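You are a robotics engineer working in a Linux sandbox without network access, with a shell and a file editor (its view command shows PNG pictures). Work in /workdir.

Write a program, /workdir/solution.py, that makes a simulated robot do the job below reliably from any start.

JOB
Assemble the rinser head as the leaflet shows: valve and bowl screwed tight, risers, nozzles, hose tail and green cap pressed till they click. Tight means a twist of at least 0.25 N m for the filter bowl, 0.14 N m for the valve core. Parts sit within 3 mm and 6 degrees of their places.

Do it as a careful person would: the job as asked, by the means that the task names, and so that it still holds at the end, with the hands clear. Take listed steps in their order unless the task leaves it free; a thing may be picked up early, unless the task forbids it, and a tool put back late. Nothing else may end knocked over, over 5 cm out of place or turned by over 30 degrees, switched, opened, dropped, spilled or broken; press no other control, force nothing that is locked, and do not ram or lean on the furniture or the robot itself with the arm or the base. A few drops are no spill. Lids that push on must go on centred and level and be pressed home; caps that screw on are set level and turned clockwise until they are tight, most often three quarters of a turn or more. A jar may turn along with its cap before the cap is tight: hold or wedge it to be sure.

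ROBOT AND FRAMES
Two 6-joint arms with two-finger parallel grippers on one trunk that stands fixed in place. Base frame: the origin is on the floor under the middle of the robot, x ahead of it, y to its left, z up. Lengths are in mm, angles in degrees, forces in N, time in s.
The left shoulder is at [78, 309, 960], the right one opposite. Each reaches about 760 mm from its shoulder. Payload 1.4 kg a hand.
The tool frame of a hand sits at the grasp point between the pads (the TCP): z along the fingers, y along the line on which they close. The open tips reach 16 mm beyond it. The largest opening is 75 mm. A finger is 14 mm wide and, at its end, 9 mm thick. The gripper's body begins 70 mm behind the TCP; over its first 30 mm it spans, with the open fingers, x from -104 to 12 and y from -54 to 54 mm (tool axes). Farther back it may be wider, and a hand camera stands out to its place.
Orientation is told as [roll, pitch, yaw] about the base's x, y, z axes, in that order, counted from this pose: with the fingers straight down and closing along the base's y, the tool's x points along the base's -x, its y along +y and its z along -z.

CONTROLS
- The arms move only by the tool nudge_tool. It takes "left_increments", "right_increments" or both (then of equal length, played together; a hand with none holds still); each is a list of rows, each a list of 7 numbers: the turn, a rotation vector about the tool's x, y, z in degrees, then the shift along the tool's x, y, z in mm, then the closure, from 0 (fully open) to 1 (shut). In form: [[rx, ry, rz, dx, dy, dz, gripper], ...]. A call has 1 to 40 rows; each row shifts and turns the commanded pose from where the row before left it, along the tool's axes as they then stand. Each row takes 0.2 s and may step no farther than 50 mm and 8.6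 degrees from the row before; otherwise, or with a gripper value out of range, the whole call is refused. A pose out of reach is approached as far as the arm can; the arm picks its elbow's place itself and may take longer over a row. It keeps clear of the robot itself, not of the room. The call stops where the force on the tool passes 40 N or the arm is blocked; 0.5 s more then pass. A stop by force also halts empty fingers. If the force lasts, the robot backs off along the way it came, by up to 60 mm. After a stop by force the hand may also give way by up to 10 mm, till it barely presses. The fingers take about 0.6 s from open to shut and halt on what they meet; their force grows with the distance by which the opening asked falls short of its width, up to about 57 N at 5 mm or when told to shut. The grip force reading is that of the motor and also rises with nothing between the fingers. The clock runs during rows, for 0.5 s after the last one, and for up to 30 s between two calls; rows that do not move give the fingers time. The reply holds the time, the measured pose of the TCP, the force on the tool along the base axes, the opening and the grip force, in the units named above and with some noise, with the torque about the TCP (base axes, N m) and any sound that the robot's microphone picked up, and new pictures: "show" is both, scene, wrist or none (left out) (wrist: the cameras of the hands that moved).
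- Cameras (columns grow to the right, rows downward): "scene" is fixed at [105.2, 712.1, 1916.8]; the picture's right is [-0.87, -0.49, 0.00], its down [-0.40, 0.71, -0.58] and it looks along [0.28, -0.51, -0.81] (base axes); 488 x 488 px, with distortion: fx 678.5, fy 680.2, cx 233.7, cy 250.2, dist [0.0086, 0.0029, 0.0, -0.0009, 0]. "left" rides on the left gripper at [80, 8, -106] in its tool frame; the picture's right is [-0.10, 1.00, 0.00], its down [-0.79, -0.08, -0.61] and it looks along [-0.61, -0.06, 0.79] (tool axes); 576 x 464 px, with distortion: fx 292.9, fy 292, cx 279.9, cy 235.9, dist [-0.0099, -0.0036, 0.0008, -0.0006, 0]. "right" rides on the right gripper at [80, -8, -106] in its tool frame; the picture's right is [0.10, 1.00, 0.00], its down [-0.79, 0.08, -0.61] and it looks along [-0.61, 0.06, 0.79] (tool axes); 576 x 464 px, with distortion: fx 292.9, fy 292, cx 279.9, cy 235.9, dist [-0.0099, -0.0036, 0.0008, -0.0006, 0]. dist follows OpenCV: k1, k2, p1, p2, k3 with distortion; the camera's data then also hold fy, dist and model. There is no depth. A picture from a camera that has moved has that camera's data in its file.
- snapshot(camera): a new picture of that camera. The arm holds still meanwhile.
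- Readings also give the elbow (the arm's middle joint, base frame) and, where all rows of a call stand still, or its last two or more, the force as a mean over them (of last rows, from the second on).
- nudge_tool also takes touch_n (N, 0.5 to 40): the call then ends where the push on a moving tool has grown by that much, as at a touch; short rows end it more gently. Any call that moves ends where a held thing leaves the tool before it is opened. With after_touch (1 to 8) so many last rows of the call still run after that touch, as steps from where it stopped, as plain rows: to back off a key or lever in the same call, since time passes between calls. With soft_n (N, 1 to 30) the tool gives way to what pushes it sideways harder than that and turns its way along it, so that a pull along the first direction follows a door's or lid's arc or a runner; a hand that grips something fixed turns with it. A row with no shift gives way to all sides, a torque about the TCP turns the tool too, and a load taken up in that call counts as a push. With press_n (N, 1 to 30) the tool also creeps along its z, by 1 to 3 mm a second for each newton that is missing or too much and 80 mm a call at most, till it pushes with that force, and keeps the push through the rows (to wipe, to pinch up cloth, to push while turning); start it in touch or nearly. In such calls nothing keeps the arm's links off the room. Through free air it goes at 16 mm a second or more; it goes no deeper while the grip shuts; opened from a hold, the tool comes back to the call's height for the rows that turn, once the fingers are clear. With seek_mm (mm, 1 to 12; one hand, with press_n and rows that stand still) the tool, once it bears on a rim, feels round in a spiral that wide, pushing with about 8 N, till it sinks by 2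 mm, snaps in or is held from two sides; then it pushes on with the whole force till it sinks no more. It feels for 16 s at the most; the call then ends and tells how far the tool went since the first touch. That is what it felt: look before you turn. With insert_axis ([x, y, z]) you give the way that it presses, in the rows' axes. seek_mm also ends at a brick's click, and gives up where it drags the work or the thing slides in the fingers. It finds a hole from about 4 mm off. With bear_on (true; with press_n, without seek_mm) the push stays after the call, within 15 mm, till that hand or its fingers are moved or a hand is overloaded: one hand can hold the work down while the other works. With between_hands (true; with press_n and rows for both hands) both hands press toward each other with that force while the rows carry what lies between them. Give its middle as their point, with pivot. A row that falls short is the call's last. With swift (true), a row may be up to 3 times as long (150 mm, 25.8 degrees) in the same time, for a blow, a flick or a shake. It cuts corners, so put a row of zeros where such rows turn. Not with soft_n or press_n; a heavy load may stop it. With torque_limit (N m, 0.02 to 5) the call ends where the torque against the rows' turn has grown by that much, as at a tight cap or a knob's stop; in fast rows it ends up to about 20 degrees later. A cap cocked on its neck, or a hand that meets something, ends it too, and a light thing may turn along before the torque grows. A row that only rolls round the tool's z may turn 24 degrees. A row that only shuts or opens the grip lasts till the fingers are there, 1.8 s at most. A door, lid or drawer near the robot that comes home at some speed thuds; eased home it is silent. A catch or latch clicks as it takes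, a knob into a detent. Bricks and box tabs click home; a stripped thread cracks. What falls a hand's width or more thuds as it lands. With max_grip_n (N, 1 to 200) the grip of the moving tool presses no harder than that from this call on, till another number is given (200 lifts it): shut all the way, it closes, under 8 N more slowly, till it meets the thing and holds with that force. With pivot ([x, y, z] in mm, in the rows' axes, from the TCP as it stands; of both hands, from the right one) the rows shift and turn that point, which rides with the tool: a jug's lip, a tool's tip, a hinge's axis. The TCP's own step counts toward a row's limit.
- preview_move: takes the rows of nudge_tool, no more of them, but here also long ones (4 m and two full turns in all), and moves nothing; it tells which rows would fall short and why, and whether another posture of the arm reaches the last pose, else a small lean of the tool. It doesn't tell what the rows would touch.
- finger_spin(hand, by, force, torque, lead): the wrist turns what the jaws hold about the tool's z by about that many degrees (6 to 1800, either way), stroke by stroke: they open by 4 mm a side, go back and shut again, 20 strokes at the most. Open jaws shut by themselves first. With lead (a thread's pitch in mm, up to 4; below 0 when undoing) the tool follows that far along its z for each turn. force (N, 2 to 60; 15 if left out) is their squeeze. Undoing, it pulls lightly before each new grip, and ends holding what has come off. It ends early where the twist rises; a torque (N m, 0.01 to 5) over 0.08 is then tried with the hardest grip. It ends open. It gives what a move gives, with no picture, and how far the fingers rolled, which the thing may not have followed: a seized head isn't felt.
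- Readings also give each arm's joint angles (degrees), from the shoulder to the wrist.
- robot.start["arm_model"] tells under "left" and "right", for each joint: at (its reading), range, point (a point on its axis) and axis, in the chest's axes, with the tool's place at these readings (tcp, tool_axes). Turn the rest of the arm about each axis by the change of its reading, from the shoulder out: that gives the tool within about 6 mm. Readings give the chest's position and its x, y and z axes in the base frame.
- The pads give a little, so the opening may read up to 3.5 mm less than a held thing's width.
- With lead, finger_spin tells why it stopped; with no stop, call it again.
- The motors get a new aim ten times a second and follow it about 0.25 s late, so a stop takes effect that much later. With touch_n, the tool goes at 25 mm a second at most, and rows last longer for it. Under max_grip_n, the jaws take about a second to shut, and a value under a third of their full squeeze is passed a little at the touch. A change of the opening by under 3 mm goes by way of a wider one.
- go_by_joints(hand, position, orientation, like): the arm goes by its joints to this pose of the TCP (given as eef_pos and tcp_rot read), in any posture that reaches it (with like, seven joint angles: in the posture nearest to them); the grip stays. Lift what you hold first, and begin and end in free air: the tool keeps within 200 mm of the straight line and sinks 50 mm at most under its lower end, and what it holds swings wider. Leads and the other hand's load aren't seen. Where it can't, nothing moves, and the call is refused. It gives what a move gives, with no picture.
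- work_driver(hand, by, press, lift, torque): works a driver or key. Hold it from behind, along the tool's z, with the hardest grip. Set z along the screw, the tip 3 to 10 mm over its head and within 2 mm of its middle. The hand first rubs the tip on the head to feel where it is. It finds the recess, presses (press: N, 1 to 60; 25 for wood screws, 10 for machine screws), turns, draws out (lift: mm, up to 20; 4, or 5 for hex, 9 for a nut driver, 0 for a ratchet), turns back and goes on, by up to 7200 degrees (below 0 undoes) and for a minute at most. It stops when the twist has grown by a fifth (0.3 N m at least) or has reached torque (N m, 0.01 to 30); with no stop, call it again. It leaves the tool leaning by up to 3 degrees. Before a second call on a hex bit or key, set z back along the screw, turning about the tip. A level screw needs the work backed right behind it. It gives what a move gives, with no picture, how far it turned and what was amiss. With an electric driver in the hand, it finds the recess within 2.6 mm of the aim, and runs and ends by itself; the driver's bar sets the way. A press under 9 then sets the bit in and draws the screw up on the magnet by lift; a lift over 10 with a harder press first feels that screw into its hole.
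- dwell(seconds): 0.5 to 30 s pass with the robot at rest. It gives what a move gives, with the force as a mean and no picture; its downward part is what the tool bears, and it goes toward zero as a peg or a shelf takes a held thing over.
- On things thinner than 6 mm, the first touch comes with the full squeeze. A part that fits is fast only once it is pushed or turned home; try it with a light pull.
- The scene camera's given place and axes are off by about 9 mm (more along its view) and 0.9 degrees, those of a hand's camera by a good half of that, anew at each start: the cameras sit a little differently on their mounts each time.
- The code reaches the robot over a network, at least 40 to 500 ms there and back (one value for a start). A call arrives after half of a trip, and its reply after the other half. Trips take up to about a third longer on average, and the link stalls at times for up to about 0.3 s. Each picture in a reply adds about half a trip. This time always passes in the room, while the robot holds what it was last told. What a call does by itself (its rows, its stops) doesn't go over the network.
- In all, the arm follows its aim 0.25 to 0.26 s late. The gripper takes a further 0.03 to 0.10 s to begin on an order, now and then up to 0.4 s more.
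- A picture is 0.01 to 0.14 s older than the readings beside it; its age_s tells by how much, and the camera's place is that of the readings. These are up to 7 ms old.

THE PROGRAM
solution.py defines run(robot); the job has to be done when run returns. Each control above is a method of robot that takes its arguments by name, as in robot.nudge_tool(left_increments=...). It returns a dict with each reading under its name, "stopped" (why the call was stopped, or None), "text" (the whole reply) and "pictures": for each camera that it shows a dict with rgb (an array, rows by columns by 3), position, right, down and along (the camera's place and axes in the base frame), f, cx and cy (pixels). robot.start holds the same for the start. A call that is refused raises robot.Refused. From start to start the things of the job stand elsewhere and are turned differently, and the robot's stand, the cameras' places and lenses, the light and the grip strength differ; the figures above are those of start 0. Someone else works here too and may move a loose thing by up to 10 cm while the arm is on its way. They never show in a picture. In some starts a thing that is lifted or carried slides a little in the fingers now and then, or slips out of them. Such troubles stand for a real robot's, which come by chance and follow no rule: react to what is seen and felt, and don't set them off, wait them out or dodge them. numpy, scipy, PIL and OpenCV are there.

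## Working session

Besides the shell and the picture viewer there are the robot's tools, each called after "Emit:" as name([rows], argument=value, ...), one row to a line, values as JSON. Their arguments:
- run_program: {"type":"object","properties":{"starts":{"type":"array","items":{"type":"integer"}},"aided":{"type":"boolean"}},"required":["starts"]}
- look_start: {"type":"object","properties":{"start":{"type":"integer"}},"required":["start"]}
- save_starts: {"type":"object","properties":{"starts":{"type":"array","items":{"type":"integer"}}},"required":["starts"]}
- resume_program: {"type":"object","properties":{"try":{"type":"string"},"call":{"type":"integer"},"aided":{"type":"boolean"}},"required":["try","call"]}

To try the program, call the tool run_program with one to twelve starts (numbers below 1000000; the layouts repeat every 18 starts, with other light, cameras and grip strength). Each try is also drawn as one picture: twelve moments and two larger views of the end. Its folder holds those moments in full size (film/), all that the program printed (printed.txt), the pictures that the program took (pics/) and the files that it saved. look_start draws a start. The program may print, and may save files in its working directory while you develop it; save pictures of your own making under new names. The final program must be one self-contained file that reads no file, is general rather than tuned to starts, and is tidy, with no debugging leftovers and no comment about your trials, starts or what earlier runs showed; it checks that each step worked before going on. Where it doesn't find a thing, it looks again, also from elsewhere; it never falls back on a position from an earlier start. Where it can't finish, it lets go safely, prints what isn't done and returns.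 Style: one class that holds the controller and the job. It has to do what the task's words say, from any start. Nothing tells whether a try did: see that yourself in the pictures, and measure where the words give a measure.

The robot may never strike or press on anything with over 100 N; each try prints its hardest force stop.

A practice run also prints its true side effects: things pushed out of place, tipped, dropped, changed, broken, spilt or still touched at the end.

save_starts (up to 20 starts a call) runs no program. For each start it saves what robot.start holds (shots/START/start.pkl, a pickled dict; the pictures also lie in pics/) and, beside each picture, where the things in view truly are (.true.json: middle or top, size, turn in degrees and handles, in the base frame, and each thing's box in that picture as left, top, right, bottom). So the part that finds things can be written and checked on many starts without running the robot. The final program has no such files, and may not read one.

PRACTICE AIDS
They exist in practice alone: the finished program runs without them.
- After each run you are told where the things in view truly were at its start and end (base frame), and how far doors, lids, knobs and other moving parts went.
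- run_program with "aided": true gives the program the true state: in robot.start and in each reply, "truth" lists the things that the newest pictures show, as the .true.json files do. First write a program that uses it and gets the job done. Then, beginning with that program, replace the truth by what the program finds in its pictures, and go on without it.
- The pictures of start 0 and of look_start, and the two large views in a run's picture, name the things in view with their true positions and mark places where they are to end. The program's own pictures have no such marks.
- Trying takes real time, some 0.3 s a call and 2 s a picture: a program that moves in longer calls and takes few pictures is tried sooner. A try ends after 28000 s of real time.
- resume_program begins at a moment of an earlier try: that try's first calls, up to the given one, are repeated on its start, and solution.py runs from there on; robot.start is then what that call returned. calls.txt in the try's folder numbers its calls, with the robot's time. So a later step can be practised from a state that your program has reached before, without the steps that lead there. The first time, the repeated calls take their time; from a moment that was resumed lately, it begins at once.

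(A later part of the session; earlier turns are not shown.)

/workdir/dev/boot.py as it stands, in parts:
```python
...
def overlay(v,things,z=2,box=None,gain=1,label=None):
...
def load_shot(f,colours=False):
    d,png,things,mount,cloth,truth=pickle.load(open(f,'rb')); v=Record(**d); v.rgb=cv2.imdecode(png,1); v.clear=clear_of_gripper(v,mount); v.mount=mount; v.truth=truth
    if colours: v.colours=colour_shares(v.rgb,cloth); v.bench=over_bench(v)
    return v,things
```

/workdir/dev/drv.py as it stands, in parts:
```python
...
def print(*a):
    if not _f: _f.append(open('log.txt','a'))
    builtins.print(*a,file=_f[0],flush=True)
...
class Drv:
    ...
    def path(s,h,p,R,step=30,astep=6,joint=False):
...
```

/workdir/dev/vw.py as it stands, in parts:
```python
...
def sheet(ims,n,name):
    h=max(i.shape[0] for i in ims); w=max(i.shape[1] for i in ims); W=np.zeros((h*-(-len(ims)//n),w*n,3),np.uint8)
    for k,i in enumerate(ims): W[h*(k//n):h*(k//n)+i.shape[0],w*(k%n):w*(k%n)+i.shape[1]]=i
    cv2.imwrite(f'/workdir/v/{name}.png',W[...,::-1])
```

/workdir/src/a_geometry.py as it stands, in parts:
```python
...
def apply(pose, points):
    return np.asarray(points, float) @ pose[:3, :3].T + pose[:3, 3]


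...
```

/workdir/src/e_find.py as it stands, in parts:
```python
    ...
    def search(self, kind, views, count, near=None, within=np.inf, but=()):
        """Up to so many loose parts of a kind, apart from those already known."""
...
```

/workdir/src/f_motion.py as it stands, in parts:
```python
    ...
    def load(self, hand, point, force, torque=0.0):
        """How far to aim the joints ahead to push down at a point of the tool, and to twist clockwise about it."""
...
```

Emit:
run_program(starts=[0,3,4,8,13,16], aided=true)

```text
start 0: the program ran to its end; ended at 373 s after 141 calls; force stops 0; side effects: none; picture: runs/012_start0/film.png
truly, at the start (base frame, mm): rinser manifold middle [489.0, -247.0, 760.0], turned 141.0 degrees; bowl seal middle [490.0, 140.0, 759.0], turned -90.0 degrees; filter cartridge middle [517.0, 373.0, 770.0], turned 96.0 degrees; spray bar middle [560.0, 182.0, 762.0], turned -90.0 degrees; filter bowl middle [645.0, -52.0, 772.0], turned 45.0 degrees; hose tail middle [454.0, 352.0, 763.0], turned 88.0 degrees; valve core middle [564.0, 11.0, 769.0], turned 35.0 degrees; valve cap middle [648.0, 102.0, 750.0], turned 176.0 degrees; riser pipe middle [566.0, 58.0, 779.0], turned -80.0 degrees; riser pipe middle [442.0, -35.0, 770.0], turned -158.0 degrees; spray nozzle middle [441.0, 73.0, 762.0], turned -9.0 degrees; spray nozzle middle [613.0, 185.0, 753.0], turned -125.0 degrees; spray nozzle middle [473.0, -81.0, 753.0], turned -157.0 degrees; spray nozzle middle [380.0, -82.0, 753.0], turned -130.0 degrees; rinser parts board middle [490.0, 140.0, 753.0], turned -90.0 degrees
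truly, at the end (base frame, mm): rinser manifold middle [489.0, -247.0, 760.0], turned 141.0 degrees; bowl seal middle [489.0, 141.0, 759.0], turned -91.0 degrees; spray bar middle [559.0, 183.0, 762.0], turned -91.0 degrees; filter bowl middle [645.0, -52.0, 772.0], turned 45.0 degrees; valve core middle [528.0, -233.0, 780.0], turned 92.0 degrees; valve cap middle [648.0, 102.0, 750.0], turned 176.0 degrees; riser pipe middle [568.0, 51.0, 757.0], turned -5.0 degrees; riser pipe middle [442.0, -35.0, 770.0], turned -158.0 degrees; spray nozzle middle [439.0, 75.0, 762.0], turned -10.0 degrees; spray nozzle middle [613.0, 185.0, 753.0], turned -125.0 degrees; spray nozzle middle [473.0, -81.0, 753.0], turned -157.0 degrees; spray nozzle middle [380.0, -82.0, 753.0], turned -130.0 degrees; rinser parts board middle [489.0, 141.0, 753.0], turned -91.0 degrees; large printing plate middle [856.0, -475.0, 740.0], turned -90.0 degrees; plate cleaner bottle middle [970.0, -200.0, 858.0], turned -75.0 degrees

start 3: the program ran to its end; ended at 152 s after 66 calls; force stops 0; side effects: none; picture: runs/012_start3/film.png
truly, at the start (base frame, mm): rinser manifold middle [432.0, -364.0, 760.0], turned -101.0 degrees; bowl seal middle [490.0, 90.0, 759.0], turned -90.0 degrees; filter cartridge middle [587.0, -228.0, 770.0], turned -119.0 degrees; spray bar middle [664.0, 156.0, 753.0], turned 88.0 degrees; filter bowl middle [564.0, 49.0, 781.0], turned -113.0 degrees; hose tail middle [607.0, -83.0, 763.0], turned -56.0 degrees; valve core middle [399.0, -79.0, 760.0], turned -143.0 degrees; valve cap middle [439.0, -152.0, 750.0], turned -104.0 degrees; riser pipe middle [496.0, 288.0, 770.0], turned 14.0 degrees; riser pipe middle [626.0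, -30.0, 770.0], turned 156.0 degrees; spray nozzle middle [415.0, 305.0, 753.0], turned -73.0 degrees; spray nozzle middle [475.0, -78.0, 753.0], turned -114.0 degrees; spray nozzle middle [407.0, 263.0, 753.0], turned 14.0 degrees; spray nozzle middle [533.0, 172.0, 762.0], turned -5.0 degrees; rinser parts board middle [490.0, 90.0, 753.0], turned -90.0 degrees
truly, at the end (base frame, mm): rinser manifold middle [433.0, -363.0, 760.0], turned -101.0 degrees; bowl seal middle [490.0, 91.0, 759.0], turned -90.0 degrees; filter cartridge middle [587.0, -228.0, 770.0], turned -119.0 degrees; spray bar middle [664.0, 156.0, 753.0], turned 88.0 degrees; filter bowl middle [563.0, 49.0, 781.0], turned -113.0 degrees; hose tail middle [607.0, -83.0, 763.0], turned -56.0 degrees; valve core middle [403.0, -335.0, 780.0], turned 37.0 degrees; valve cap middle [439.0, -152.0, 750.0], turned -104.0 degrees; riser pipe middle [496.0, 288.0, 770.0], turned 14.0 degrees; riser pipe middle [626.0, -30.0, 770.0], turned 156.0 degrees; spray nozzle middle [415.0, 305.0, 753.0], turned -73.0 degrees; spray nozzle middle [475.0, -78.0, 753.0], turned -114.0 degrees; spray nozzle middle [407.0, 263.0, 753.0], turned 14.0 degrees; spray nozzle middle [533.0, 173.0, 762.0], turned -5.0 degrees; rinser parts board middle [490.0, 91.0, 753.0], turned -90.0 degrees

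start 4: the program ran to its end; ended at 291 s after 117 calls; force stops 0; side effects: none; picture: runs/012_start4/film.png
truly, at the start (base frame, mm): rinser manifold middle [496.0, -275.0, 760.0], turned -92.0 degrees; bowl seal middle [490.0, 90.0, 759.0], turned -90.0 degrees; filter cartridge middle [469.0, -84.0, 770.0], turned -96.0 degrees; spray bar middle [560.0, 132.0, 762.0], turned -90.0 degrees; filter bowl middle [579.0, -20.0, 781.0], turned -145.0 degrees; hose tail middle [380.0, -210.0, 763.0], turned 102.0 degrees; valve core middle [609.0, -178.0, 760.0], turned 126.0 degrees; valve cap middle [507.0, -25.0, 759.0], turned 172.0 degrees; riser pipe middle [372.0, -41.0, 770.0], turned 176.0 degrees; riser pipe middle [471.0, 301.0, 770.0], turned 100.0 degrees; spray nozzle middle [522.0, 221.0, 762.0], turned 124.0 degrees; spray nozzle middle [605.0, 81.0, 753.0], turned 69.0 degrees; spray nozzle middle [444.0, -10.0, 762.0], turned -29.0 degrees; spray nozzle middle [473.0, 265.0, 753.0], turned -172.0 degrees; rinser parts board middle [490.0, 90.0, 753.0], turned -90.0 degrees
truly, at the end (base frame, mm): rinser manifold middle [496.0, -275.0, 760.0], turned -92.0 degrees; bowl seal middle [459.0, -341.0, 766.0], turned 50.0 degrees; filter cartridge middle [459.0, -342.0, 794.0], turned -135.0 degrees; spray bar middle [560.0, 132.0, 762.0], turned -90.0 degrees; filter bowl middle [459.0, -342.0, 804.0], turned 132.0 degrees; hose tail middle [380.0, -210.0, 763.0], turned 102.0 degrees; valve core middle [609.0, -178.0, 760.0], turned 126.0 degrees; valve cap middle [507.0, -25.0, 759.0], turned 172.0 degrees; riser pipe middle [372.0, -41.0, 770.0], turned 176.0 degrees; riser pipe middle [471.0, 301.0, 770.0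], turned 100.0 degrees; spray nozzle middle [522.0, 221.0, 762.0], turned 124.0 degrees; spray nozzle middle [605.0, 81.0, 753.0], turned 69.0 degrees; spray nozzle middle [444.0, -10.0, 762.0], turned -29.0 degrees; spray nozzle middle [473.0, 265.0, 753.0], turned -172.0 degrees; rinser parts board middle [490.0, 90.0, 753.0], turned -90.0 degrees

start 8: the program ran to its end; ended at 229 s after 77 calls; force stops 0; side effects: none; picture: runs/012_start8/film.png
truly, at the start (base frame, mm): rinser manifold middle [548.0, -301.0, 760.0], turned -173.0 degrees; bowl seal middle [490.0, 40.0, 759.0], turned -90.0 degrees; filter cartridge middle [371.0, 228.0, 770.0], turned 127.0 degrees; spray bar middle [522.0, 211.0, 753.0], turned 0.0 degrees; filter bowl middle [470.0, -58.0, 781.0], turned -82.0 degrees; hose tail middle [373.0, -242.0, 763.0], turned 150.0 degrees; valve core middle [633.0, -72.0, 760.0], turned 133.0 degrees; valve cap middle [377.0, -183.0, 750.0], turned -161.0 degrees; riser pipe middle [623.0, 152.0, 770.0], turned -29.0 degrees; riser pipe middle [633.0, -21.0, 770.0], turned -54.0 degrees; spray nozzle middle [523.0, -28.0, 762.0], turned 74.0 degrees; spray nozzle middle [374.0, 6.0, 753.0], turned -51.0 degrees; spray nozzle middle [556.0, 143.0, 762.0], turned -122.0 degrees; spray nozzle middle [486.0, 146.0, 762.0], turned 154.0 degrees; rinser parts board middle [490.0, 40.0, 753.0], turned -90.0 degrees
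truly, at the end (base frame, mm): rinser manifold middle [548.0, -301.0, 760.0], turned -173.0 degrees; bowl seal middle [476.0, -275.0, 766.0], turned -77.0 degrees; filter cartridge middle [371.0, 228.0, 770.0], turned 127.0 degrees; spray bar middle [522.0, 211.0, 753.0], turned 0.0 degrees; filter bowl middle [463.0, -58.0, 781.0], turned -87.0 degrees; hose tail middle [373.0, -242.0, 763.0], turned 150.0 degrees; valve core middle [633.0, -72.0, 760.0], turned 133.0 degrees; valve cap middle [377.0, -183.0, 750.0], turned -161.0 degrees; riser pipe middle [623.0, 152.0, 770.0], turned -29.0 degrees; riser pipe middle [633.0, -21.0, 770.0], turned -54.0 degrees; spray nozzle middle [521.0, -31.0, 762.0], turned 71.0 degrees; spray nozzle middle [372.0, 6.0, 753.0], turned -47.0 degrees; spray nozzle middle [561.0, 138.0, 762.0], turned -127.0 degrees; spray nozzle middle [490.0, 145.0, 762.0], turned 152.0 degrees; rinser parts board middle [490.0, 38.0, 753.0], turned -92.0 degrees
EXC

start 13: the program ran to its end; ended at 1802 s after 734 calls; force stops 0; side effects: rn jet2 on the floor; rn jet0 is still touched; picture: runs/012_start13/film.png
truly, at the start (base frame, mm): rinser manifold middle [474.0, -157.0, 760.0], turned -11.0 degrees; bowl seal middle [490.0, 190.0, 759.0], turned -90.0 degrees; filter cartridge middle [643.0, -63.0, 770.0], turned 131.0 degrees; spray bar middle [560.0, 232.0, 762.0], turned -90.0 degrees; filter bowl middle [643.0, 200.0, 772.0], turned -130.0 degrees; hose tail middle [480.0, 396.0, 763.0], turned -7.0 degrees; valve core middle [613.0, 78.0, 760.0], turned 152.0 degrees; valve cap middle [430.0, -12.0, 750.0], turned -77.0 degrees; riser pipe middle [599.0, 1.0, 770.0], turned -22.0 degrees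; riser pipe middle [495.0, -7.0, 770.0], turned 119.0 degrees; spray nozzle middle [535.0, 109.0, 762.0], turned 90.0 degrees; spray nozzle middle [473.0, 303.0, 762.0], turned -72.0 degrees; spray nozzle middle [554.0, 367.0, 753.0], turned -127.0 degrees; spray nozzle middle [610.0, 301.0, 753.0], turned -16.0 degrees; rinser parts board middle [490.0, 190.0, 753.0], turned -90.0 degrees
truly, at the end (base frame, mm): rinser manifold middle [474.0, -157.0, 760.0], turned -11.0 degrees; bowl seal middle [490.0, 190.0, 759.0], turned -90.0 degrees; filter cartridge middle [643.0, -63.0, 770.0], turned 131.0 degrees; spray bar middle [374.0, 21.0, 758.0], turned 133.0 degrees; filter bowl middle [643.0, 200.0, 772.0], turned -130.0 degrees; hose tail middle [480.0, 396.0, 763.0], turned -7.0 degrees; valve core middle [613.0, 78.0, 760.0], turned 152.0 degrees; valve cap middle [420.0, 24.0, 750.0], turned -79.0 degrees; riser pipe middle [576.0, -93.0, 748.0], turned 79.0 degrees; riser pipe middle [424.0, -101.0, 782.0], turned 122.0 degrees; spray nozzle middle [382.0, -5.0, 772.0], turned -102.0 degrees; spray nozzle middle [349.0, 32.0, 772.0], turned 134.0 degrees; spray nozzle middle [238.0, -880.0, 9.0], turned 73.0 degrees; spray nozzle middle [407.0, -105.0, 777.0], turned -118.0 degrees; rinser parts board middle [490.0, 190.0, 753.0], turned -90.0 degrees
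<string>:36: RuntimeWarning: invalid value encountered in arccos
EXC

start 16: the program ran to its end; ended at 347 s after 87 calls; force stops 0; side effects: rn riser0 on the floor; rn riser1 on the floor; picture: runs/012_start16/film.png
truly, at the start (base frame, mm): rinser manifold middle [516.0, -320.0, 760.0], turned -94.0 degrees; bowl seal middle [513.0, 56.0, 759.0], turned -94.0 degrees; filter cartridge middle [524.0, -134.0, 770.0], turned 49.0 degrees; spray bar middle [585.0, 93.0, 762.0], turned -94.0 degrees; filter bowl middle [683.0, 124.0, 772.0], turned 87.0 degrees; hose tail middle [530.0, 183.0, 772.0], turned 115.0 degrees; valve core middle [621.0, -134.0, 760.0], turned -12.0 degrees; valve cap middle [671.0, 28.0, 750.0], turned -65.0 degrees; riser pipe middle [435.0, 281.0, 770.0], turned 134.0 degrees; riser pipe middle [504.0, 293.0, 770.0], turned 127.0 degrees; spray nozzle middle [572.0, -75.0, 762.0], turned 92.0 degrees; spray nozzle middle [481.0, -53.0, 762.0], turned 134.0 degrees; spray nozzle middle [491.0, 253.0, 753.0], turned 132.0 degrees; spray nozzle middle [645.0, -214.0, 753.0], turned -92.0 degrees; rinser parts board middle [513.0, 56.0, 753.0], turned -94.0 degrees
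truly, at the end (base frame, mm): rinser manifold middle [516.0, -320.0, 760.0], turned -94.0 degrees; bowl seal middle [513.0, 56.0, 759.0], turned -94.0 degrees; filter cartridge middle [524.0, -134.0, 770.0], turned 49.0 degrees; spray bar middle [585.0, 93.0, 762.0], turned -94.0 degrees; filter bowl middle [683.0, 124.0, 772.0], turned 87.0 degrees; hose tail middle [530.0, 183.0, 772.0], turned 115.0 degrees; valve core middle [621.0, -134.0, 760.0], turned -12.0 degrees; valve cap middle [671.0, 28.0, 750.0], turned -65.0 degrees; riser pipe middle [311.0, -7.0, 8.0], turned 93.0 degrees; riser pipe middle [291.0, 101.0, 8.0], turned 59.0 degrees; spray nozzle middle [572.0, -75.0, 762.0], turned 92.0 degrees; spray nozzle middle [481.0, -53.0, 762.0], turned 134.0 degrees; spray nozzle middle [491.0, 253.0, 753.0], turned 132.0 degrees; spray nozzle middle [645.0, -214.0, 753.0], turned -92.0 degrees; rinser parts board middle [513.0, 56.0, 753.0], turned -94.0 degrees
EXC
```

```bash
cd /workdir && cut -c1-260 runs/012_start16/log.txt | head -70
```

```text
FOUND 13 []
CHECKPOINT survey call 18
MOVE riser left to [366.   4. 740.] 0 > 0 cost 13 t 82.2
  bearings True [ 0.2 -0.2  1.5]
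  ## track riser err [-1.6 -1.2  0.1] tilt 0.0/0 yaw 134.0  [-0.7 -0.2  1. ] same
  ## held riser err [-2.3 -0.3 -0.2] tilt 1.4/1 yaw 133.0  d [ 0.5 -0.1  0.6 -0.8] q 0.94 s 1.86
  ## held riser err [-3.3 -3.9 -0.3] tilt 0.3/1 yaw 94.0  d [ 0.2 -0.1 -0.3  0. ] q 0.97 s 1.84
  bearings True [2.7 2.4 0.2]
[30] 112.2 set_gap<release l2  F=[-0.5, 0.2, -0.2] g=35.7/0.1 heard: thud
MOVE riser right final 0 > 0 cost 7 t 114.2
  bearings True [ 0.6 -0.8 -1.1]
  ## track riser err [-138.9 -289.8    0. ] tilt 0.0/0 yaw 127.0  [0. 0. 0.] LOST
  ## GAP riser err [-138.9 -289.8    0. ] tilt 0.0/0 yaw 127.0 
LOOKFOR riser [365.08   3.24 770.  ]
  bearings True [ 0.4 -1.9 -3.2]
  bearings True [ 0.8 -1.4 -2.9]
  bearings False [0. 0. 0.]
  bearings True [0.5 0.9 1.9]
  bearings True [0.7 1.6 1.3]
  bearings True [0.4 0.2 1.7]
  bearings True [2.  1.2 1.9]
  bearings True [-0.1 -1.1 -1.6]
  bearings True [ 1.2 -0.9 -0.6]
  bearings True [ 1.5 -1.1 -0.8]
  bearings True [ 1.1 -0.1  0.2]
  bearings True [1.1 0.6 0.1]
  bearings True [0.2 1.2 0.6]
  bearings True [-1.1  0.7  1. ]
  bearings True [-2.7 -1.1  1.8]
  bearings True [-1.1 -1.7  0.8]
  bearings False [0. 0. 0.]
  bearings False [0. 0. 0.]
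  bearings True [-2.1 -2.2  1.5]
SETBACK a riser is nowhere to be seen | tidy_up look_for look_for
MOVE riser left to [366.   4. 740.] -0 > 0 cost 13 t 215.9
  bearings True [-0.5 -0.8  1.9]
  ## track riser err [-1.8 -1.4  0. ] tilt 0.0/0 yaw 127.0  [-0.4 -0.1  1. ] same
  ## held riser err [-2.4 -0.7  0.6] tilt 1.2/1 yaw 128.0  d [ 0.7 -0.   0.6 -1.2] q 0.94 s 1.87
  ## held riser err [-4.4 -3.5  0.1] tilt 0.6/2 yaw 87.0  d [ 0.2 -0.  -0.3  0. ] q 0.99 s 1.87
  bearings True [3.2 2.5 0.3]
[64] 244.1 set_gap<release l2  F=[1.1, -1.9, -1.0] g=35.7/0.0 heard: thud
MOVE riser right final 0 > 0 cost 7 t 246.1
  bearings True [ 0.7 -1.6 -1.2]
  ## track riser err [ 55.   12.9 762. ] tilt 0.0/90 yaw 93.0  [0. 0. 0.] LOST
  ## GAP riser err [ 55.   12.9 762. ] tilt 0.0/90 yaw 93.0 
LOOKFOR riser [366.03   5.86 770.  ]
  bearings True [ 0.4 -2.1 -3.1]
  bearings True [ 0.7 -1.2 -2.9]
  bearings False [0. 0. 0.]
  bearings True [0.9 0.4 1.6]
  bearings True [1.  1.9 1.2]
  bearings True [0.4 0.3 1.7]
  bearings True [1.8 1.1 1.7]
  bearings True [ 0.5 -1.3 -1.8]
  bearings True [ 1.3 -0.9 -0.5]
  bearings True [ 1.5 -0.6 -0.8]
  bearings True [ 0.4 -0.3  0.4]
  bearings True [-0.1  0.1 -0.1]
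  bearings True [0.1 0.8 0.4]
  bearings True [-1.2  0.5  1. ]
  bearings True [-2.6 -1.   1.8]
  bearings True [-1.1 -1.9  1. ]
  bearings False [0. 0. 0.]
  bearings False [0. 0. 0.]
  bearings True [-1.9 -2.2  1.7]
SETBACK a riser is nowhere to be seen | tidy_up look_for look_for
LOOKFOR riser None
Traceback (most recent call last):
  File "<string>", line 61, in run
  File "<string>", line 26, in experiment
```

```bash
cd /workdir && cut -c1-240 runs/012_start3/log.txt | head -50
```

```text
FOUND 13 []
CHECKPOINT survey call 18
MOVE core right final -0 > 0 cost 7 t 76.2
  bearings True [-0.4 -2.1 -0.8]
  ## track core err [ 0.   0.2 -0.3] tilt 0.0/0 yaw -143.0  [ 0.5 -0.6 -0.9] same
  ## held core err [-1.  -2.2  1.2] tilt 4.4/2 yaw -144.0  d [ 2.5 -0.1 -0.9 -3.9] q 0.44 s -0.04
  ## held core err [-3.6  0.8 -1.8] tilt 4.0/4 yaw 127.0 [-23.1 -33.   26.4] d [ 0.9 -0.1  2.1 -4.2] q 0.34 s -0.08
  bearings True [1.7 0.6 1.2]
  ## held core err [-1.8  2.  -0.2] tilt 0.4/8 yaw 126.0 [-22.1 -32.8  14.4] d [ 0.1 -0.1  0.  -0.1] q 0.32 s -0.08
  bearings True [-0.2 -0.2 -0.6]
  foot [-0.6 -0.1 14.2] -> [0.2 0.7 2.3] F [-0.3, 0.8, 0.6]
  foot [0.2 0.7 2.3] -> [ 0.4  0.2 -0.8] F [-2.1, -0.4, -1.2]
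  push 0 [ 1.1  0.1 -0.8] F [0.0, 0.5, 0.0] clicks 0
  bearings True [-0.3  0.   0.5]
  ## FITTED core err [-1.   1.3  0. ] tilt 0.0/0 yaw 136.0 [-21.8 -34.8  -4.6] rise 1.8 clicks 0
STROKE right 246 lean 0.0 [ 0.  0. 30.]
  bearings True [-1.   0.1  1.3]
[39] 123.7 tighten<advance r40 {'torque_limit': 0.15} F=[1.2, 1.1, 2.4] g=23.3/52.3 stopped in row 11 (right hand): the torque grew by the amount asked; the commanded pose is now the measured one
  ## stroke 0 total 54 core err [-1.   1.3  0. ] tilt 0.0/0 yaw 80.0 [-21.8 -34.8  -4.6] twist -0.06 off [-0.2  0.4 -2.2] [1.2, 1.1, 2.4] 23.3 stopped in row 11 (right hand): the torque grew by the amount asked; the commanded pose is now th
CHECKPOINT tightish call 40
  ## a 2 core err [-1.   1.3  0. ] tilt 0.0/0 yaw 78.0 [-21.8 -34.8  -4.6] turned 1.6 twist 0.03 -101.0 
  ## a 4 core err [-1.   1.3  0. ] tilt 0.0/0 yaw 76.0 [-21.8 -34.8  -4.6] turned 3.8 twist 0.04 -101.0 
  ## a 6 core err [-1.   1.3  0. ] tilt 0.0/0 yaw 75.0 [-21.8 -34.8  -4.6] turned 5.4 twist 0.04 -101.0 
  ## a 8 core err [-1.   1.3  0. ] tilt 0.0/0 yaw 72.0 [-21.8 -34.8  -4.6] turned 7.5 twist 0.05 -101.0 
  ## a 10 core err [-1.   1.3  0. ] tilt 0.0/0 yaw 71.0 [-21.8 -34.8  -4.6] turned 9.5 twist 0.05 -101.0 
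  ## a 12 core err [-1.   1.3  0. ] tilt 0.0/0 yaw 68.0 [-21.8 -34.8  -4.6] turned 11.9 twist 0.04 -101.0 
  ## a 14 core err [-1.   1.3  0. ] tilt 0.0/0 yaw 66.0 [-21.8 -34.8  -4.6] turned 13.6 twist -0.01 -101.0 
  ## a 16 core err [-1.   1.3  0. ] tilt 0.0/0 yaw 64.0 [-21.8 -34.8  -4.6] turned 15.7 twist 0.07 -101.0 
  ## a 18 core err [-1.   1.3  0. ] tilt 0.0/0 yaw 62.0 [-21.8 -34.8  -4.6] turned 17.8 twist 0.06 -101.0 
  ## a 20 core err [-1.   1.3  0. ] tilt 0.0/0 yaw 61.0 [-21.8 -34.8  -4.6] turned 19.4 twist -0.01 -101.0 
  ## a 22 core err [-1.   1.3  0. ] tilt 0.0/0 yaw 59.0 [-21.8 -34.8  -4.6] turned 21.3 twist 0.03 -101.0 
  ## a 24 core err [-1.   1.3  0. ] tilt 0.0/0 yaw 57.0 [-21.8 -34.8  -4.6] turned 23.5 twist 0.01 -101.0 
  ## a 26 core err [-1.   1.3  0. ] tilt 0.0/0 yaw 55.0 [-21.8 -34.8  -4.6] turned 25.6 twist 0.04 -101.0 
  ## a 28 core err [-1.   1.3  0. ] tilt 0.0/0 yaw 53.0 [-21.8 -34.8  -4.6] turned 27.5 twist 0.04 -101.0 
  ## a 30 core err [-1.   1.3  0. ] tilt 0.0/0 yaw 50.0 [-21.8 -34.8  -4.6] turned 29.7 twist 0.05 -101.0 
  ## a 32 core err [-1.   1.3  0. ] tilt 0.0/0 yaw 49.0 [-21.8 -34.8  -4.6] turned 31.3 twist 0.04 -101.0 
  ## a 34 core err [-1.   1.3  0. ] tilt 0.0/0 yaw 47.0 [-21.8 -34.8  -4.6] turned 33.2 twist 0.05 -101.0 
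  ## a 36 core err [-1.   1.3  0. ] tilt 0.0/0 yaw 45.0 [-21.8 -34.8  -4.6] turned 35.6 twist 0.05 -101.0 
  ## a 38 core err [-1.   1.3  0. ] tilt 0.0/0 yaw 43.0 [-21.8 -34.8  -4.6] turned 37.6 twist 0.03 -101.0 
  ## a 40 core err [-1.   1.3  0. ] tilt 0.0/0 yaw 41.0 [-21.8 -34.8  -4.6] turned 39.7 twist 0.05 -101.0 
  ## a 42 core err [-1.   1.3  0. ] tilt 0.0/0 yaw 39.0 [-21.8 -34.8  -4.6] turned 41.6 twist 0.03 -101.0 
  ## a 44 core err [-1.   1.3  0. ] tilt 0.0/0 yaw 37.0 [-21.8 -34.8  -4.6] turned 43.4 twist 0.03 -101.0 
  ## FITTED core err [-1.   1.3 -0.1] tilt 0.0/0 yaw 37.0 [-21.8 -34.8  -4.6] rise -0.3 clicks 0
CHECKPOINT step 10 call 66
cpu 44 rss 246
```

```bash
cd /workdir && cat > dev/mysheet.py <<'EOF'
"usage: mysheet.py RUN pattern [n] : sheet of crops of my shots, with and without overlay"
exec(open('/workdir/dev/boot.py').read())
import re
def sheet_of(files,name,w=130,z=2.4,n=4,plain=True):
    ims=[]
    for f in files:
        v,things=load_shot(f); k,P=things[0]; c=apply(P,Z*HEIGHT[k]/2); lab=f.split('/')[-3][-7:]+' '+os.path.basename(f)[:-4]
        if plain: ims.append(overlay(v,[],z,(c,w),1.3,lab))
        ims.append(overlay(v,things,z,(c,w),1.3,None if plain else lab))
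    vw.sheet(ims,n,name)
if __name__=='__main__':
    a=sys.argv[1:]; files=[f for f in sorted(glob.glob(f'/workdir/runs/{a[0]}/my/*.pkl')) if re.search(a[1],f)][:int(a[2]) if len(a)>2 else 6]
    sheet_of(files,'a',*( [int(a[3]),312/int(a[3])] if len(a)>3 else []))
EOF
export OMP_NUM_THREADS=1 OPENBLAS_NUM_THREADS=1; python dev/mysheet.py "012_start[03]" "held_core" 6 100; grep -v bearings runs/012_start0/log.txt | cut -c1-200 | head -40
```

```text
FOUND 13 []
CHECKPOINT survey call 18
MOVE core right final -30 > -30 cost 12 t 76.7
  ## track core err [ 1.1  4.4 -0.5] tilt 0.0/0 yaw 35.0  [ 1.2  5.3 -0.7] same
SETBACK the fingers met something beside the core | pick
MOVE core right final -30 > -30 cost 12 t 88.2
  ## track core err [ 1.   5.1 -0.6] tilt 0.0/0 yaw 35.0  [-0.1  0.7 -0.2] same
  ## held core err [0.8 5.3 0.2] tilt 1.4/2 yaw 35.0  d [-0.2  0.   1.1 -0.5] q 0.88 s 0.85
  ## held core err [11.2  3.7  6.8] tilt 51.5/3 yaw -18.0 [-20.1 -29.2  12.4] d [  2.5   0.1  12.3 -52.4] q 0.44 s 0.32
SETBACK a place is out of reach | fit enter line_up line_up approach slide slide
  ## held core err [-4.7  0.9 -8.5] tilt 34.1/51 yaw 70.0  d [ 0.1 -0.1 11.1 34.7] q 0.40 s 0.56
MOVE core right final 0 > 0 cost 6 t 121.4
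  ## track core err [ 3.  -4.6 -4.3] tilt 71.6/129 yaw -14.0  [-7.  16.7 -9.3] OTHER
MOVE core right to [366. -20. 740.] 21 > -52 cost 22 t 125.5
  ## track core err [ 1.3 -1.1 -1.7] tilt 131.3/129 yaw -14.0  [-1.7  3.5  2.6] OTHER
MOVE core left to [380. -34. 752.] -41 > 10 cost 32 t 132.7
  ## track core err [ 1.2 -3.4 -1.9] tilt 131.1/129 yaw -14.0  [-0.1 -2.3 -0.2] same
  ## held core err [ 2.2 -3.1 -1.4] tilt 127.9/127 yaw -14.0  d [-1.2 -0.1 -1.   2.7] q 0.60 s 0.16
  ## held core err [-0.7 -1.  -1.6] tilt 88.8/89 yaw 46.0  d [ 0.6  0.  -0.9  1.2] q 0.64 s 0.63
MOVE core right to [366. -20. 740.] 38 > -52 cost 21 t 166.8
  ## track core err [-0.3 -1.5 -1.3] tilt 90.0/90 yaw 45.0  [ 1.2  3.5 -0.4] same
  ## held core err [ 0.1 -2.2 -1.5] tilt 90.5/90 yaw 47.0  d [0.4 0.3 2.2 0.4] q 0.47 s 0.37
  ## held core err [-1.3  4.3  3. ] tilt 3.2/1 yaw 4.0  d [-1.4  0.1  1.6  2. ] q 0.74 s 1.01
MOVE core right final 0 > 0 cost 7 t 202.1
  ## track core err [-0.  -1.7  0.3] tilt 0.0/0 yaw 4.0  [ 0.4 -1.2  0.3] same
  ## held core err [-0.  -2.7 -1.5] tilt 0.2/0 yaw 4.0  d [-0.3 -0.   2.9  0.1] q 0.27 s -0.09
  ## held core err [ 15.7   3.2 -10.4] tilt 34.3/1 yaw -36.0 [-21.5 -29.   24.4] d [ -8.8  -0.    9.1 -35.3] q 0.48 s 0.11
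SETBACK a place is out of reach | fit enter line_up line_up approach slide slide
  ## held core err [ -5.1   3.4 -13.5] tilt 21.8/35 yaw 57.0  d [ 13.4  -0.2  10.5 -21.1] q 0.26 s 0.17
SETBACK a place is out of reach | tidy_up put approach slide slide
  ## held core err [ 5.9 -6.4 -3. ] tilt 92.3/34 yaw -108.0  d [ 1.4  0.4 -0.7 -2.5] q 0.27 s -0.12
MOVE core right to [366. -20. 740.] 38 > -52 cost 21 t 244.3
  ## track core err [ 16.7 -17.9  -0.9] tilt 90.0/90 yaw -137.0  [0. 0. 0.] LOST
  ## GAP core err [ 16.7 -17.9  -0.9] tilt 90.0/90 yaw -137.0 
LOOKFOR core [362.67 -20.91 752.1 ]
  ## found core err [ 3.1 -2.2 -1.3] tilt 90.0/90 yaw -137.0 
MOVE core right to [366. -20. 740.] 37 > -52 cost 21 t 261.3
  ## track core err [-6.7  4.4 -1.4] tilt 90.0/90 yaw -137.0  [-9.8  6.5 -0. ] OTHER
MOVE core right to [366. -20. 740.] 38 > -52 cost 21 t 274.4
  ## track core err [-6.   3.7 -2. ] tilt 90.0/90 yaw -137.0  [ 0.7 -0.6 -0.6] same
```

View /workdir/v/a.png

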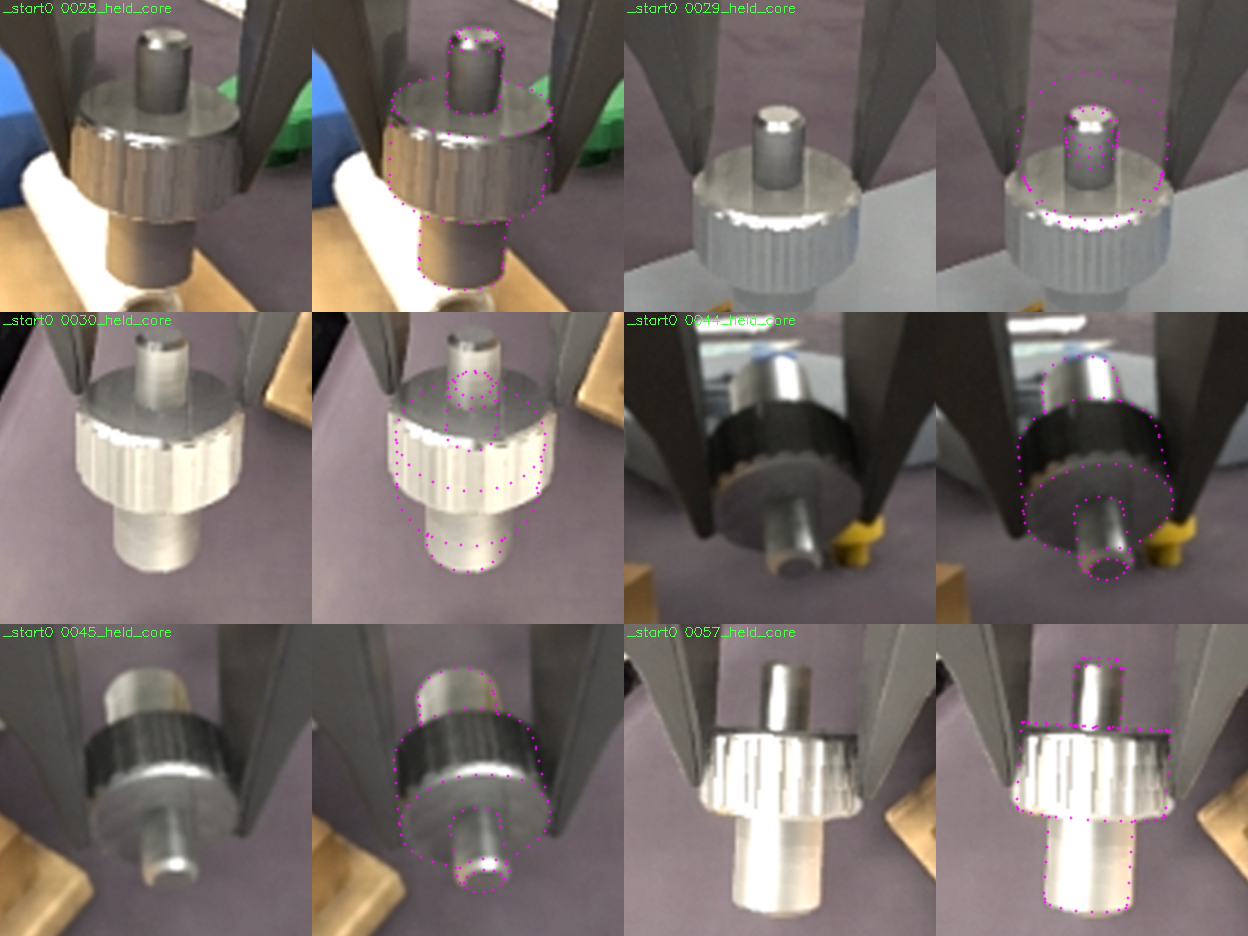

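```bash
cd /workdir && ls runs/012_start16/my runs/012_start16/pics | head -40 | tr '\n' ' '; python - <<'EOF'
import cv2,glob,numpy as np
f=sorted(glob.glob('/workdir/runs/012_start16/my/*.jpg'))
a=[cv2.resize(cv2.imread(x),None,fx=.7,fy=.7) for x in (f[2],f[3])]
cv2.imwrite('/workdir/v/a.png',np.hstack(a))
EOF
for s in $(seq 0 17); do python -c "
import json;T=json.load(open('/workdir/shots/$s/pics/000_scene.true.json'))['things'];print($s,[(t['name'][:12],t['centre'][:2],t['yaw']) for t in T if 'board' in t['name'] or 'plate' in t['name'] and 'large' in t['name']], min(t['centre'][0] for t in T))"; done
```

```text
runs/012_start16/my: 0020_look_riser.jpg 0020_look_riser.pkl 0025_held_riser.jpg 0025_held_riser.pkl 0026_held_riser.jpg 0026_held_riser.pkl 0033_look_riser.jpg 0033_look_riser.pkl 0054_look_riser.jpg 0054_look_riser.pkl 0059_held_riser.jpg 0059_held_riser.pkl 0060_held_riser.jpg 0060_held_riser.pkl 0067_look_riser.jpg 0067_look_riser.pkl  runs/012_start16/pics: 000_left.json 000_left.png 000_right.json 000_right.png 000_scene.json 000_scene.png 003_left.json 003_left.png 005_left.json 005_left.png 006_left.json 006_left.png 008_left.json 008_left.png 009_left.json 009_left.png 011_left.json 011_left.png 012_left.json 012_left.png 015_right.json 0 [('rinser parts', [490.0, 140.0], -90.0)] 380.0
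1 [('rinser parts', [490.0, 240.0], -90.0)] 361.0
2 [('rinser parts', [490.0, 240.0], -90.0)] 370.0
3 [('rinser parts', [490.0, 90.0], -90.0)] 399.0
4 [('rinser parts', [490.0, 90.0], -90.0)] 372.0
5 [('rinser parts', [490.0, 140.0], -90.0)] 399.0
6 [('rinser parts', [490.0, 140.0], -90.0)] 394.0
7 [('rinser parts', [464.0, 51.0], -89.0)] 370.0
8 [('rinser parts', [490.0, 40.0], -90.0)] 371.0
9 [('rinser parts', [490.0, 240.0], -90.0)] 355.0
10 [] 418.0
11 [] 392.0
12 [('rinser parts', [477.0, 195.0], -89.0)] 364.0
13 [('rinser parts', [490.0, 190.0], -90.0)] 430.0
14 [('rinser parts', [490.0, 90.0], -90.0)] 373.0
15 [('rinser parts', [467.0, 212.0], -96.0)] 343.0
16 [('rinser parts', [513.0, 56.0], -94.0)] 435.0
17 [('rinser parts', [490.0, 190.0], -90.0)] 371.0
```

View /workdir/v/a.png

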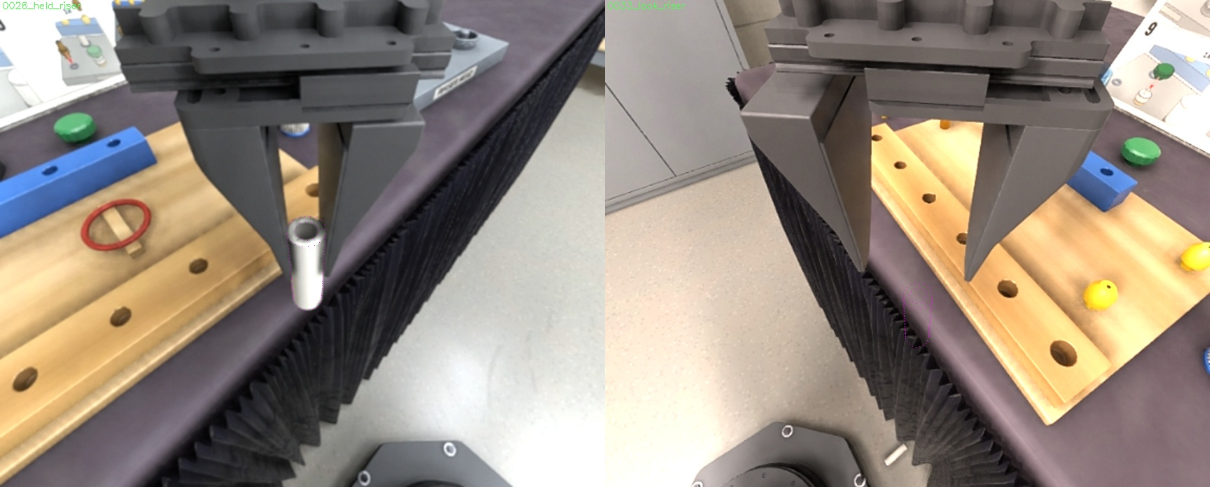

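```bash
cd /workdir && grep -v "bearings True" runs/012_start8/log.txt | cut -c1-190 | head -50; echo; grep -v "bearings True" runs/012_start4/log.txt | cut -c1-170 | head -36
```

```text
FOUND 12 []
CHECKPOINT survey call 18
MOVE seal right final 7 > 8 cost 12 t 83.2
  ## track seal err [ 1.9 -1.5  0.5] tilt 0.0/0 yaw -90.0  [ 0.6 -0.4  0.5] same
  ## held seal err [ 2.2 -2.2  0.6] tilt 1.6/1 yaw -88.0  d [-0.2  0.1 -0.6  1.9] q 0.85 s 1.25
SETBACK the seal sits awry in the fingers | fit enter line_up line_up
  ## held seal err [1.8 0.2 1.9] tilt 1.3/2 yaw 52.0  d [ 0.3  0.  -0.7  0.8] q 0.78 s 1.67
MOVE seal right final -15 > -15 cost 11 t 122.7
  ## track seal err [ 1.2 -1.7  0.6] tilt 0.0/0 yaw 52.0  [ 2.5 -1.4  0.9] same
SETBACK the fingers missed the seal | pick grip
MOVE seal right final 0 > 0 cost 12 t 137.6
  ## track seal err [ 1.5 -1.2  0.9] tilt 0.0/180 yaw 78.0  [9.3 5.5 0.2] OTHER
MOVE seal right final 8 > 8 cost 16 t 144.0
  ## track seal err [ 1.9 -1.8  0.5] tilt 0.0/180 yaw 78.0  [ 0.4 -0.6 -0.4] same
SETBACK the fingers missed the seal | pick grip
MOVE seal right final 8 > 8 cost 16 t 163.1
  ## track seal err [-1.4 -2.   0.1] tilt 0.0/180 yaw 80.0  [ 1.7  6.8 -0.3] same
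SETBACK a place is out of reach | pick approach slide slide
MOVE seal right final 8 > 8 cost 17 t 166.3
  ## track seal err [-1.3 -1.9  0.5] tilt 0.0/180 yaw 80.0  [0.1 0.1 0.4] same
  ## held seal err [-0.7 -2.7  0.5] tilt 0.7/180 yaw 80.0  d [ 0.3  0.1 -0.3  0.3] q 0.89 s 1.68
  ## held seal err [-0.9 -0.9 -0.2] tilt 2.6/179 yaw -78.0 [ 67.4 -33.5  38.3] d [ 0.5  0.   0.6 -2.2] q 0.85 s 1.80
  ## held seal err [-0.7 -0.3  0.9] tilt 1.4/179 yaw -77.0 [ 66.4 -33.3  23.3] d [ 0.2  0.  -0.2 -1.2] q 0.77 s 1.68
  foot [-2.3  0.9 16.3] -> [0.4 1.  9.7] F [-1.4, 0.8, 2.0]
  foot [-0.3 -2.  11.1] -> [-0.2 -1.9  8.2] F [-1.6, -1.3, 2.0]
  foot [-1.5 -0.2 12.5] -> [0.1 0.3 0.9] F [0.1, 1.0, 0.4]
  foot [0.1 0.3 0.9] -> [0.6 0.3 0.3] F [1.5, 0.4, 0.4]
  push 0 [-0.4 -0.7  0.7] F [-3.2, 0.2, 0.3] clicks 0
  ## FITTED seal err [-0.4 -0.4  0.7] tilt 0.0/180 yaw -77.0 [ 68.3 -34.6  -0.7] rise 1.1 clicks 0
CHECKPOINT step 7 call 77
LOOKFOR cartridge None
Traceback (most recent call last):
  File "<string>", line 61, in run
  File "<string>", line 26, in experiment
  File "/tmp/rinser_4565.py", line 1814, in carry_out
    if self.advance(step):
       ~~~~~~~~~~~~^^^^^^
  File "<string>", line 51, in advance
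  File "/tmp/rinser_4565.py", line 1801, in advance
    self.look_for(step.kind)
    ~~~~~~~~~~~~~^^^^^^^^^^^
  File "<string>", line 54, in look_for
  File "/tmp/rinser_4565.py", line 1491, in look_for
    for spot, most in [(near * [1, 1, 0] + Z * TABLE, 3)] * (near is not None) + [(spot, 2) for spot in spots]:
                        ~~~~~^~~~~~~~~~~
TypeError: can't multiply sequence by non-int of type 'NoneType'

cpu 65 rss 247

FOUND 13 []
CHECKPOINT survey call 18
MOVE seal left to [411.  30. 766.] 0 > 0 cost 15 t 83.7
  ## track seal err [-1.5 -0.1  0.4] tilt 0.0/0 yaw -90.0  [-0.2 -0.3  0.2] same
  ## held seal err [-0.4  2.5  0.8] tilt 0.5/2 yaw -91.0  d [-1.4  0.  -0.7  0.3] q 0.79 s 1.73
  ## held seal err [-1.4 -0.5  1.2] tilt 0.4/2 yaw 160.0  d [-0.2 -0.   0.3 -0.2] q 0.82 s 1.75
MOVE seal right final 0 > 0 cost 8 t 117.6
  ## track seal err [-0.8 -1.3  0.8] tilt 0.0/0 yaw 160.0  [-0.5 -0.   1.1] same
  ## held seal err [-1.9 -0.3  0.8] tilt 0.5/0 yaw 160.0  d [-1.4  0.3 -0.1  0.3] q 0.88 s 1.72
  ## held seal err [-1.2  1.1 -0.2] tilt 1.2/1 yaw 50.0 [ 66.2 -32.7  38.3] d [ 0.3 -0.1  0.2 -0.8] q 0.90 s 1.86
  ## held seal err [-1.2  1.6  0.8] tilt 0.4/1 yaw 50.0 [ 66.3 -34.7  22.3] d [ 0.3  0.1 -0.5  0.4] q 0.97 s 1.92
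  foot [ 0.1 -0.3 15.5] -> [ 0.3 -0.2  5.6] F [0.3, 0.9, 4.0]
  foot [ 0.3 -0.2  5.6] -> [ 0.4 -0.2  5.7] F [1.1, 0.4, 4.0]
  push 0 [ 0.2 -0.4  5.8] F [1.1, -0.4, 0.6] clicks 0
  ## FITTED seal err [-0.9  0.8  0.7] tilt 0.0/0 yaw 50.0 [ 67.3 -34.7  -0.7] rise -0.5 clicks 0
CHECKPOINT step 7 call 48
MOVE cartridge right final -0 > 0 cost 6 t 160.6
  ## track cartridge err [-0.2 -0.6 -0.4] tilt 0.0/0 yaw -96.0  [ 1.  -1.2  1. ] same
  ## held cartridge err [-1.2  1.2 -1. ] tilt 0.4/0 yaw -97.0  d [ 0.2  0.1  0.7 -0.3] q 0.76 s 1.35
  ## held cartridge err [-0.7  2.2 -1.3] tilt 0.4/0 yaw -136.0 [ 66.3 -35.7  37.4] d [-0.2  0.   0.2 -0.3] q 0.73 s 1.42
  ## held cartridge err [-0.9 -0.2 -0.8] tilt 0.7/1 yaw -136.0 [ 65.3 -35.7  22.4] d [ 0.4 -0.  -0.4  0.3] q 0.82 s 1.48
  foot [-0.2  0.5 18. ] -> [ 1.  -0.2  6.3] F [0.3, -0.3, 0.6]
  foot [ 1.  -0.2  6.3] -> [ 1.3 -0.8  0.1] F [0.1, 0.2, 0.2]
  push 0 [ 0.1 -1.3 -0.3] F [1.8, -0.2, 0.1] clicks 0
  ## FITTED cartridge err [0.1 1.8 0. ] tilt 0.0/0 yaw -136.0 [ 68.3 -35.6  -0.6] rise -0.2 clicks 0
CHECKPOINT step 8 call 66
MOVE bowl right final -30 > -30 cost 12 t 198.1
  ## track bowl err [ 0.9  1.  -0.6] tilt 0.3/0 yaw -145.0  [ 0.8 -0.3  1.3] same
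  ## held bowl err [1.4 2.1 0.6] tilt 1.2/0 yaw -145.0  d [-0.3  0.3 -0.1  0.6] q 0.44 s 1.01
  ## held bowl err [1.2 0.8 0.2] tilt 0.6/0 yaw 176.0 [ 67.4 -37.7  80.4] d [ 0.2 -0.   0.5 -0.9] q 0.43 s 0.94
  ## held bowl err [1.5 2.1 0.7] tilt 2.2/1 yaw 176.0 [ 67.4 -37.7  18.4] d [ 0.1  0.2 -1.5 -2.6] q 0.29 s 0.62
  foot [-0.3  0.2  7.3] -> [0.8 1.5 1.7] F [-1.1, 0.2, 5.8]
  foot [0.8 1.5 1.7] -> [1.  1.6 1.8] F [0.0, 1.1, 7.7]
  push 0 [0.2 1.6 2. ] F [-0.1, -0.8, 0.7] clicks 0
  ## FITTED bowl err [-0.9  1.8  0. ] tilt 0.0/0 yaw 176.0 [ 68.3 -34.6   7.4] rise 1.1 clicks 0
STROKE right 246 lean 0.0 [ 0.  0. 49.]
```

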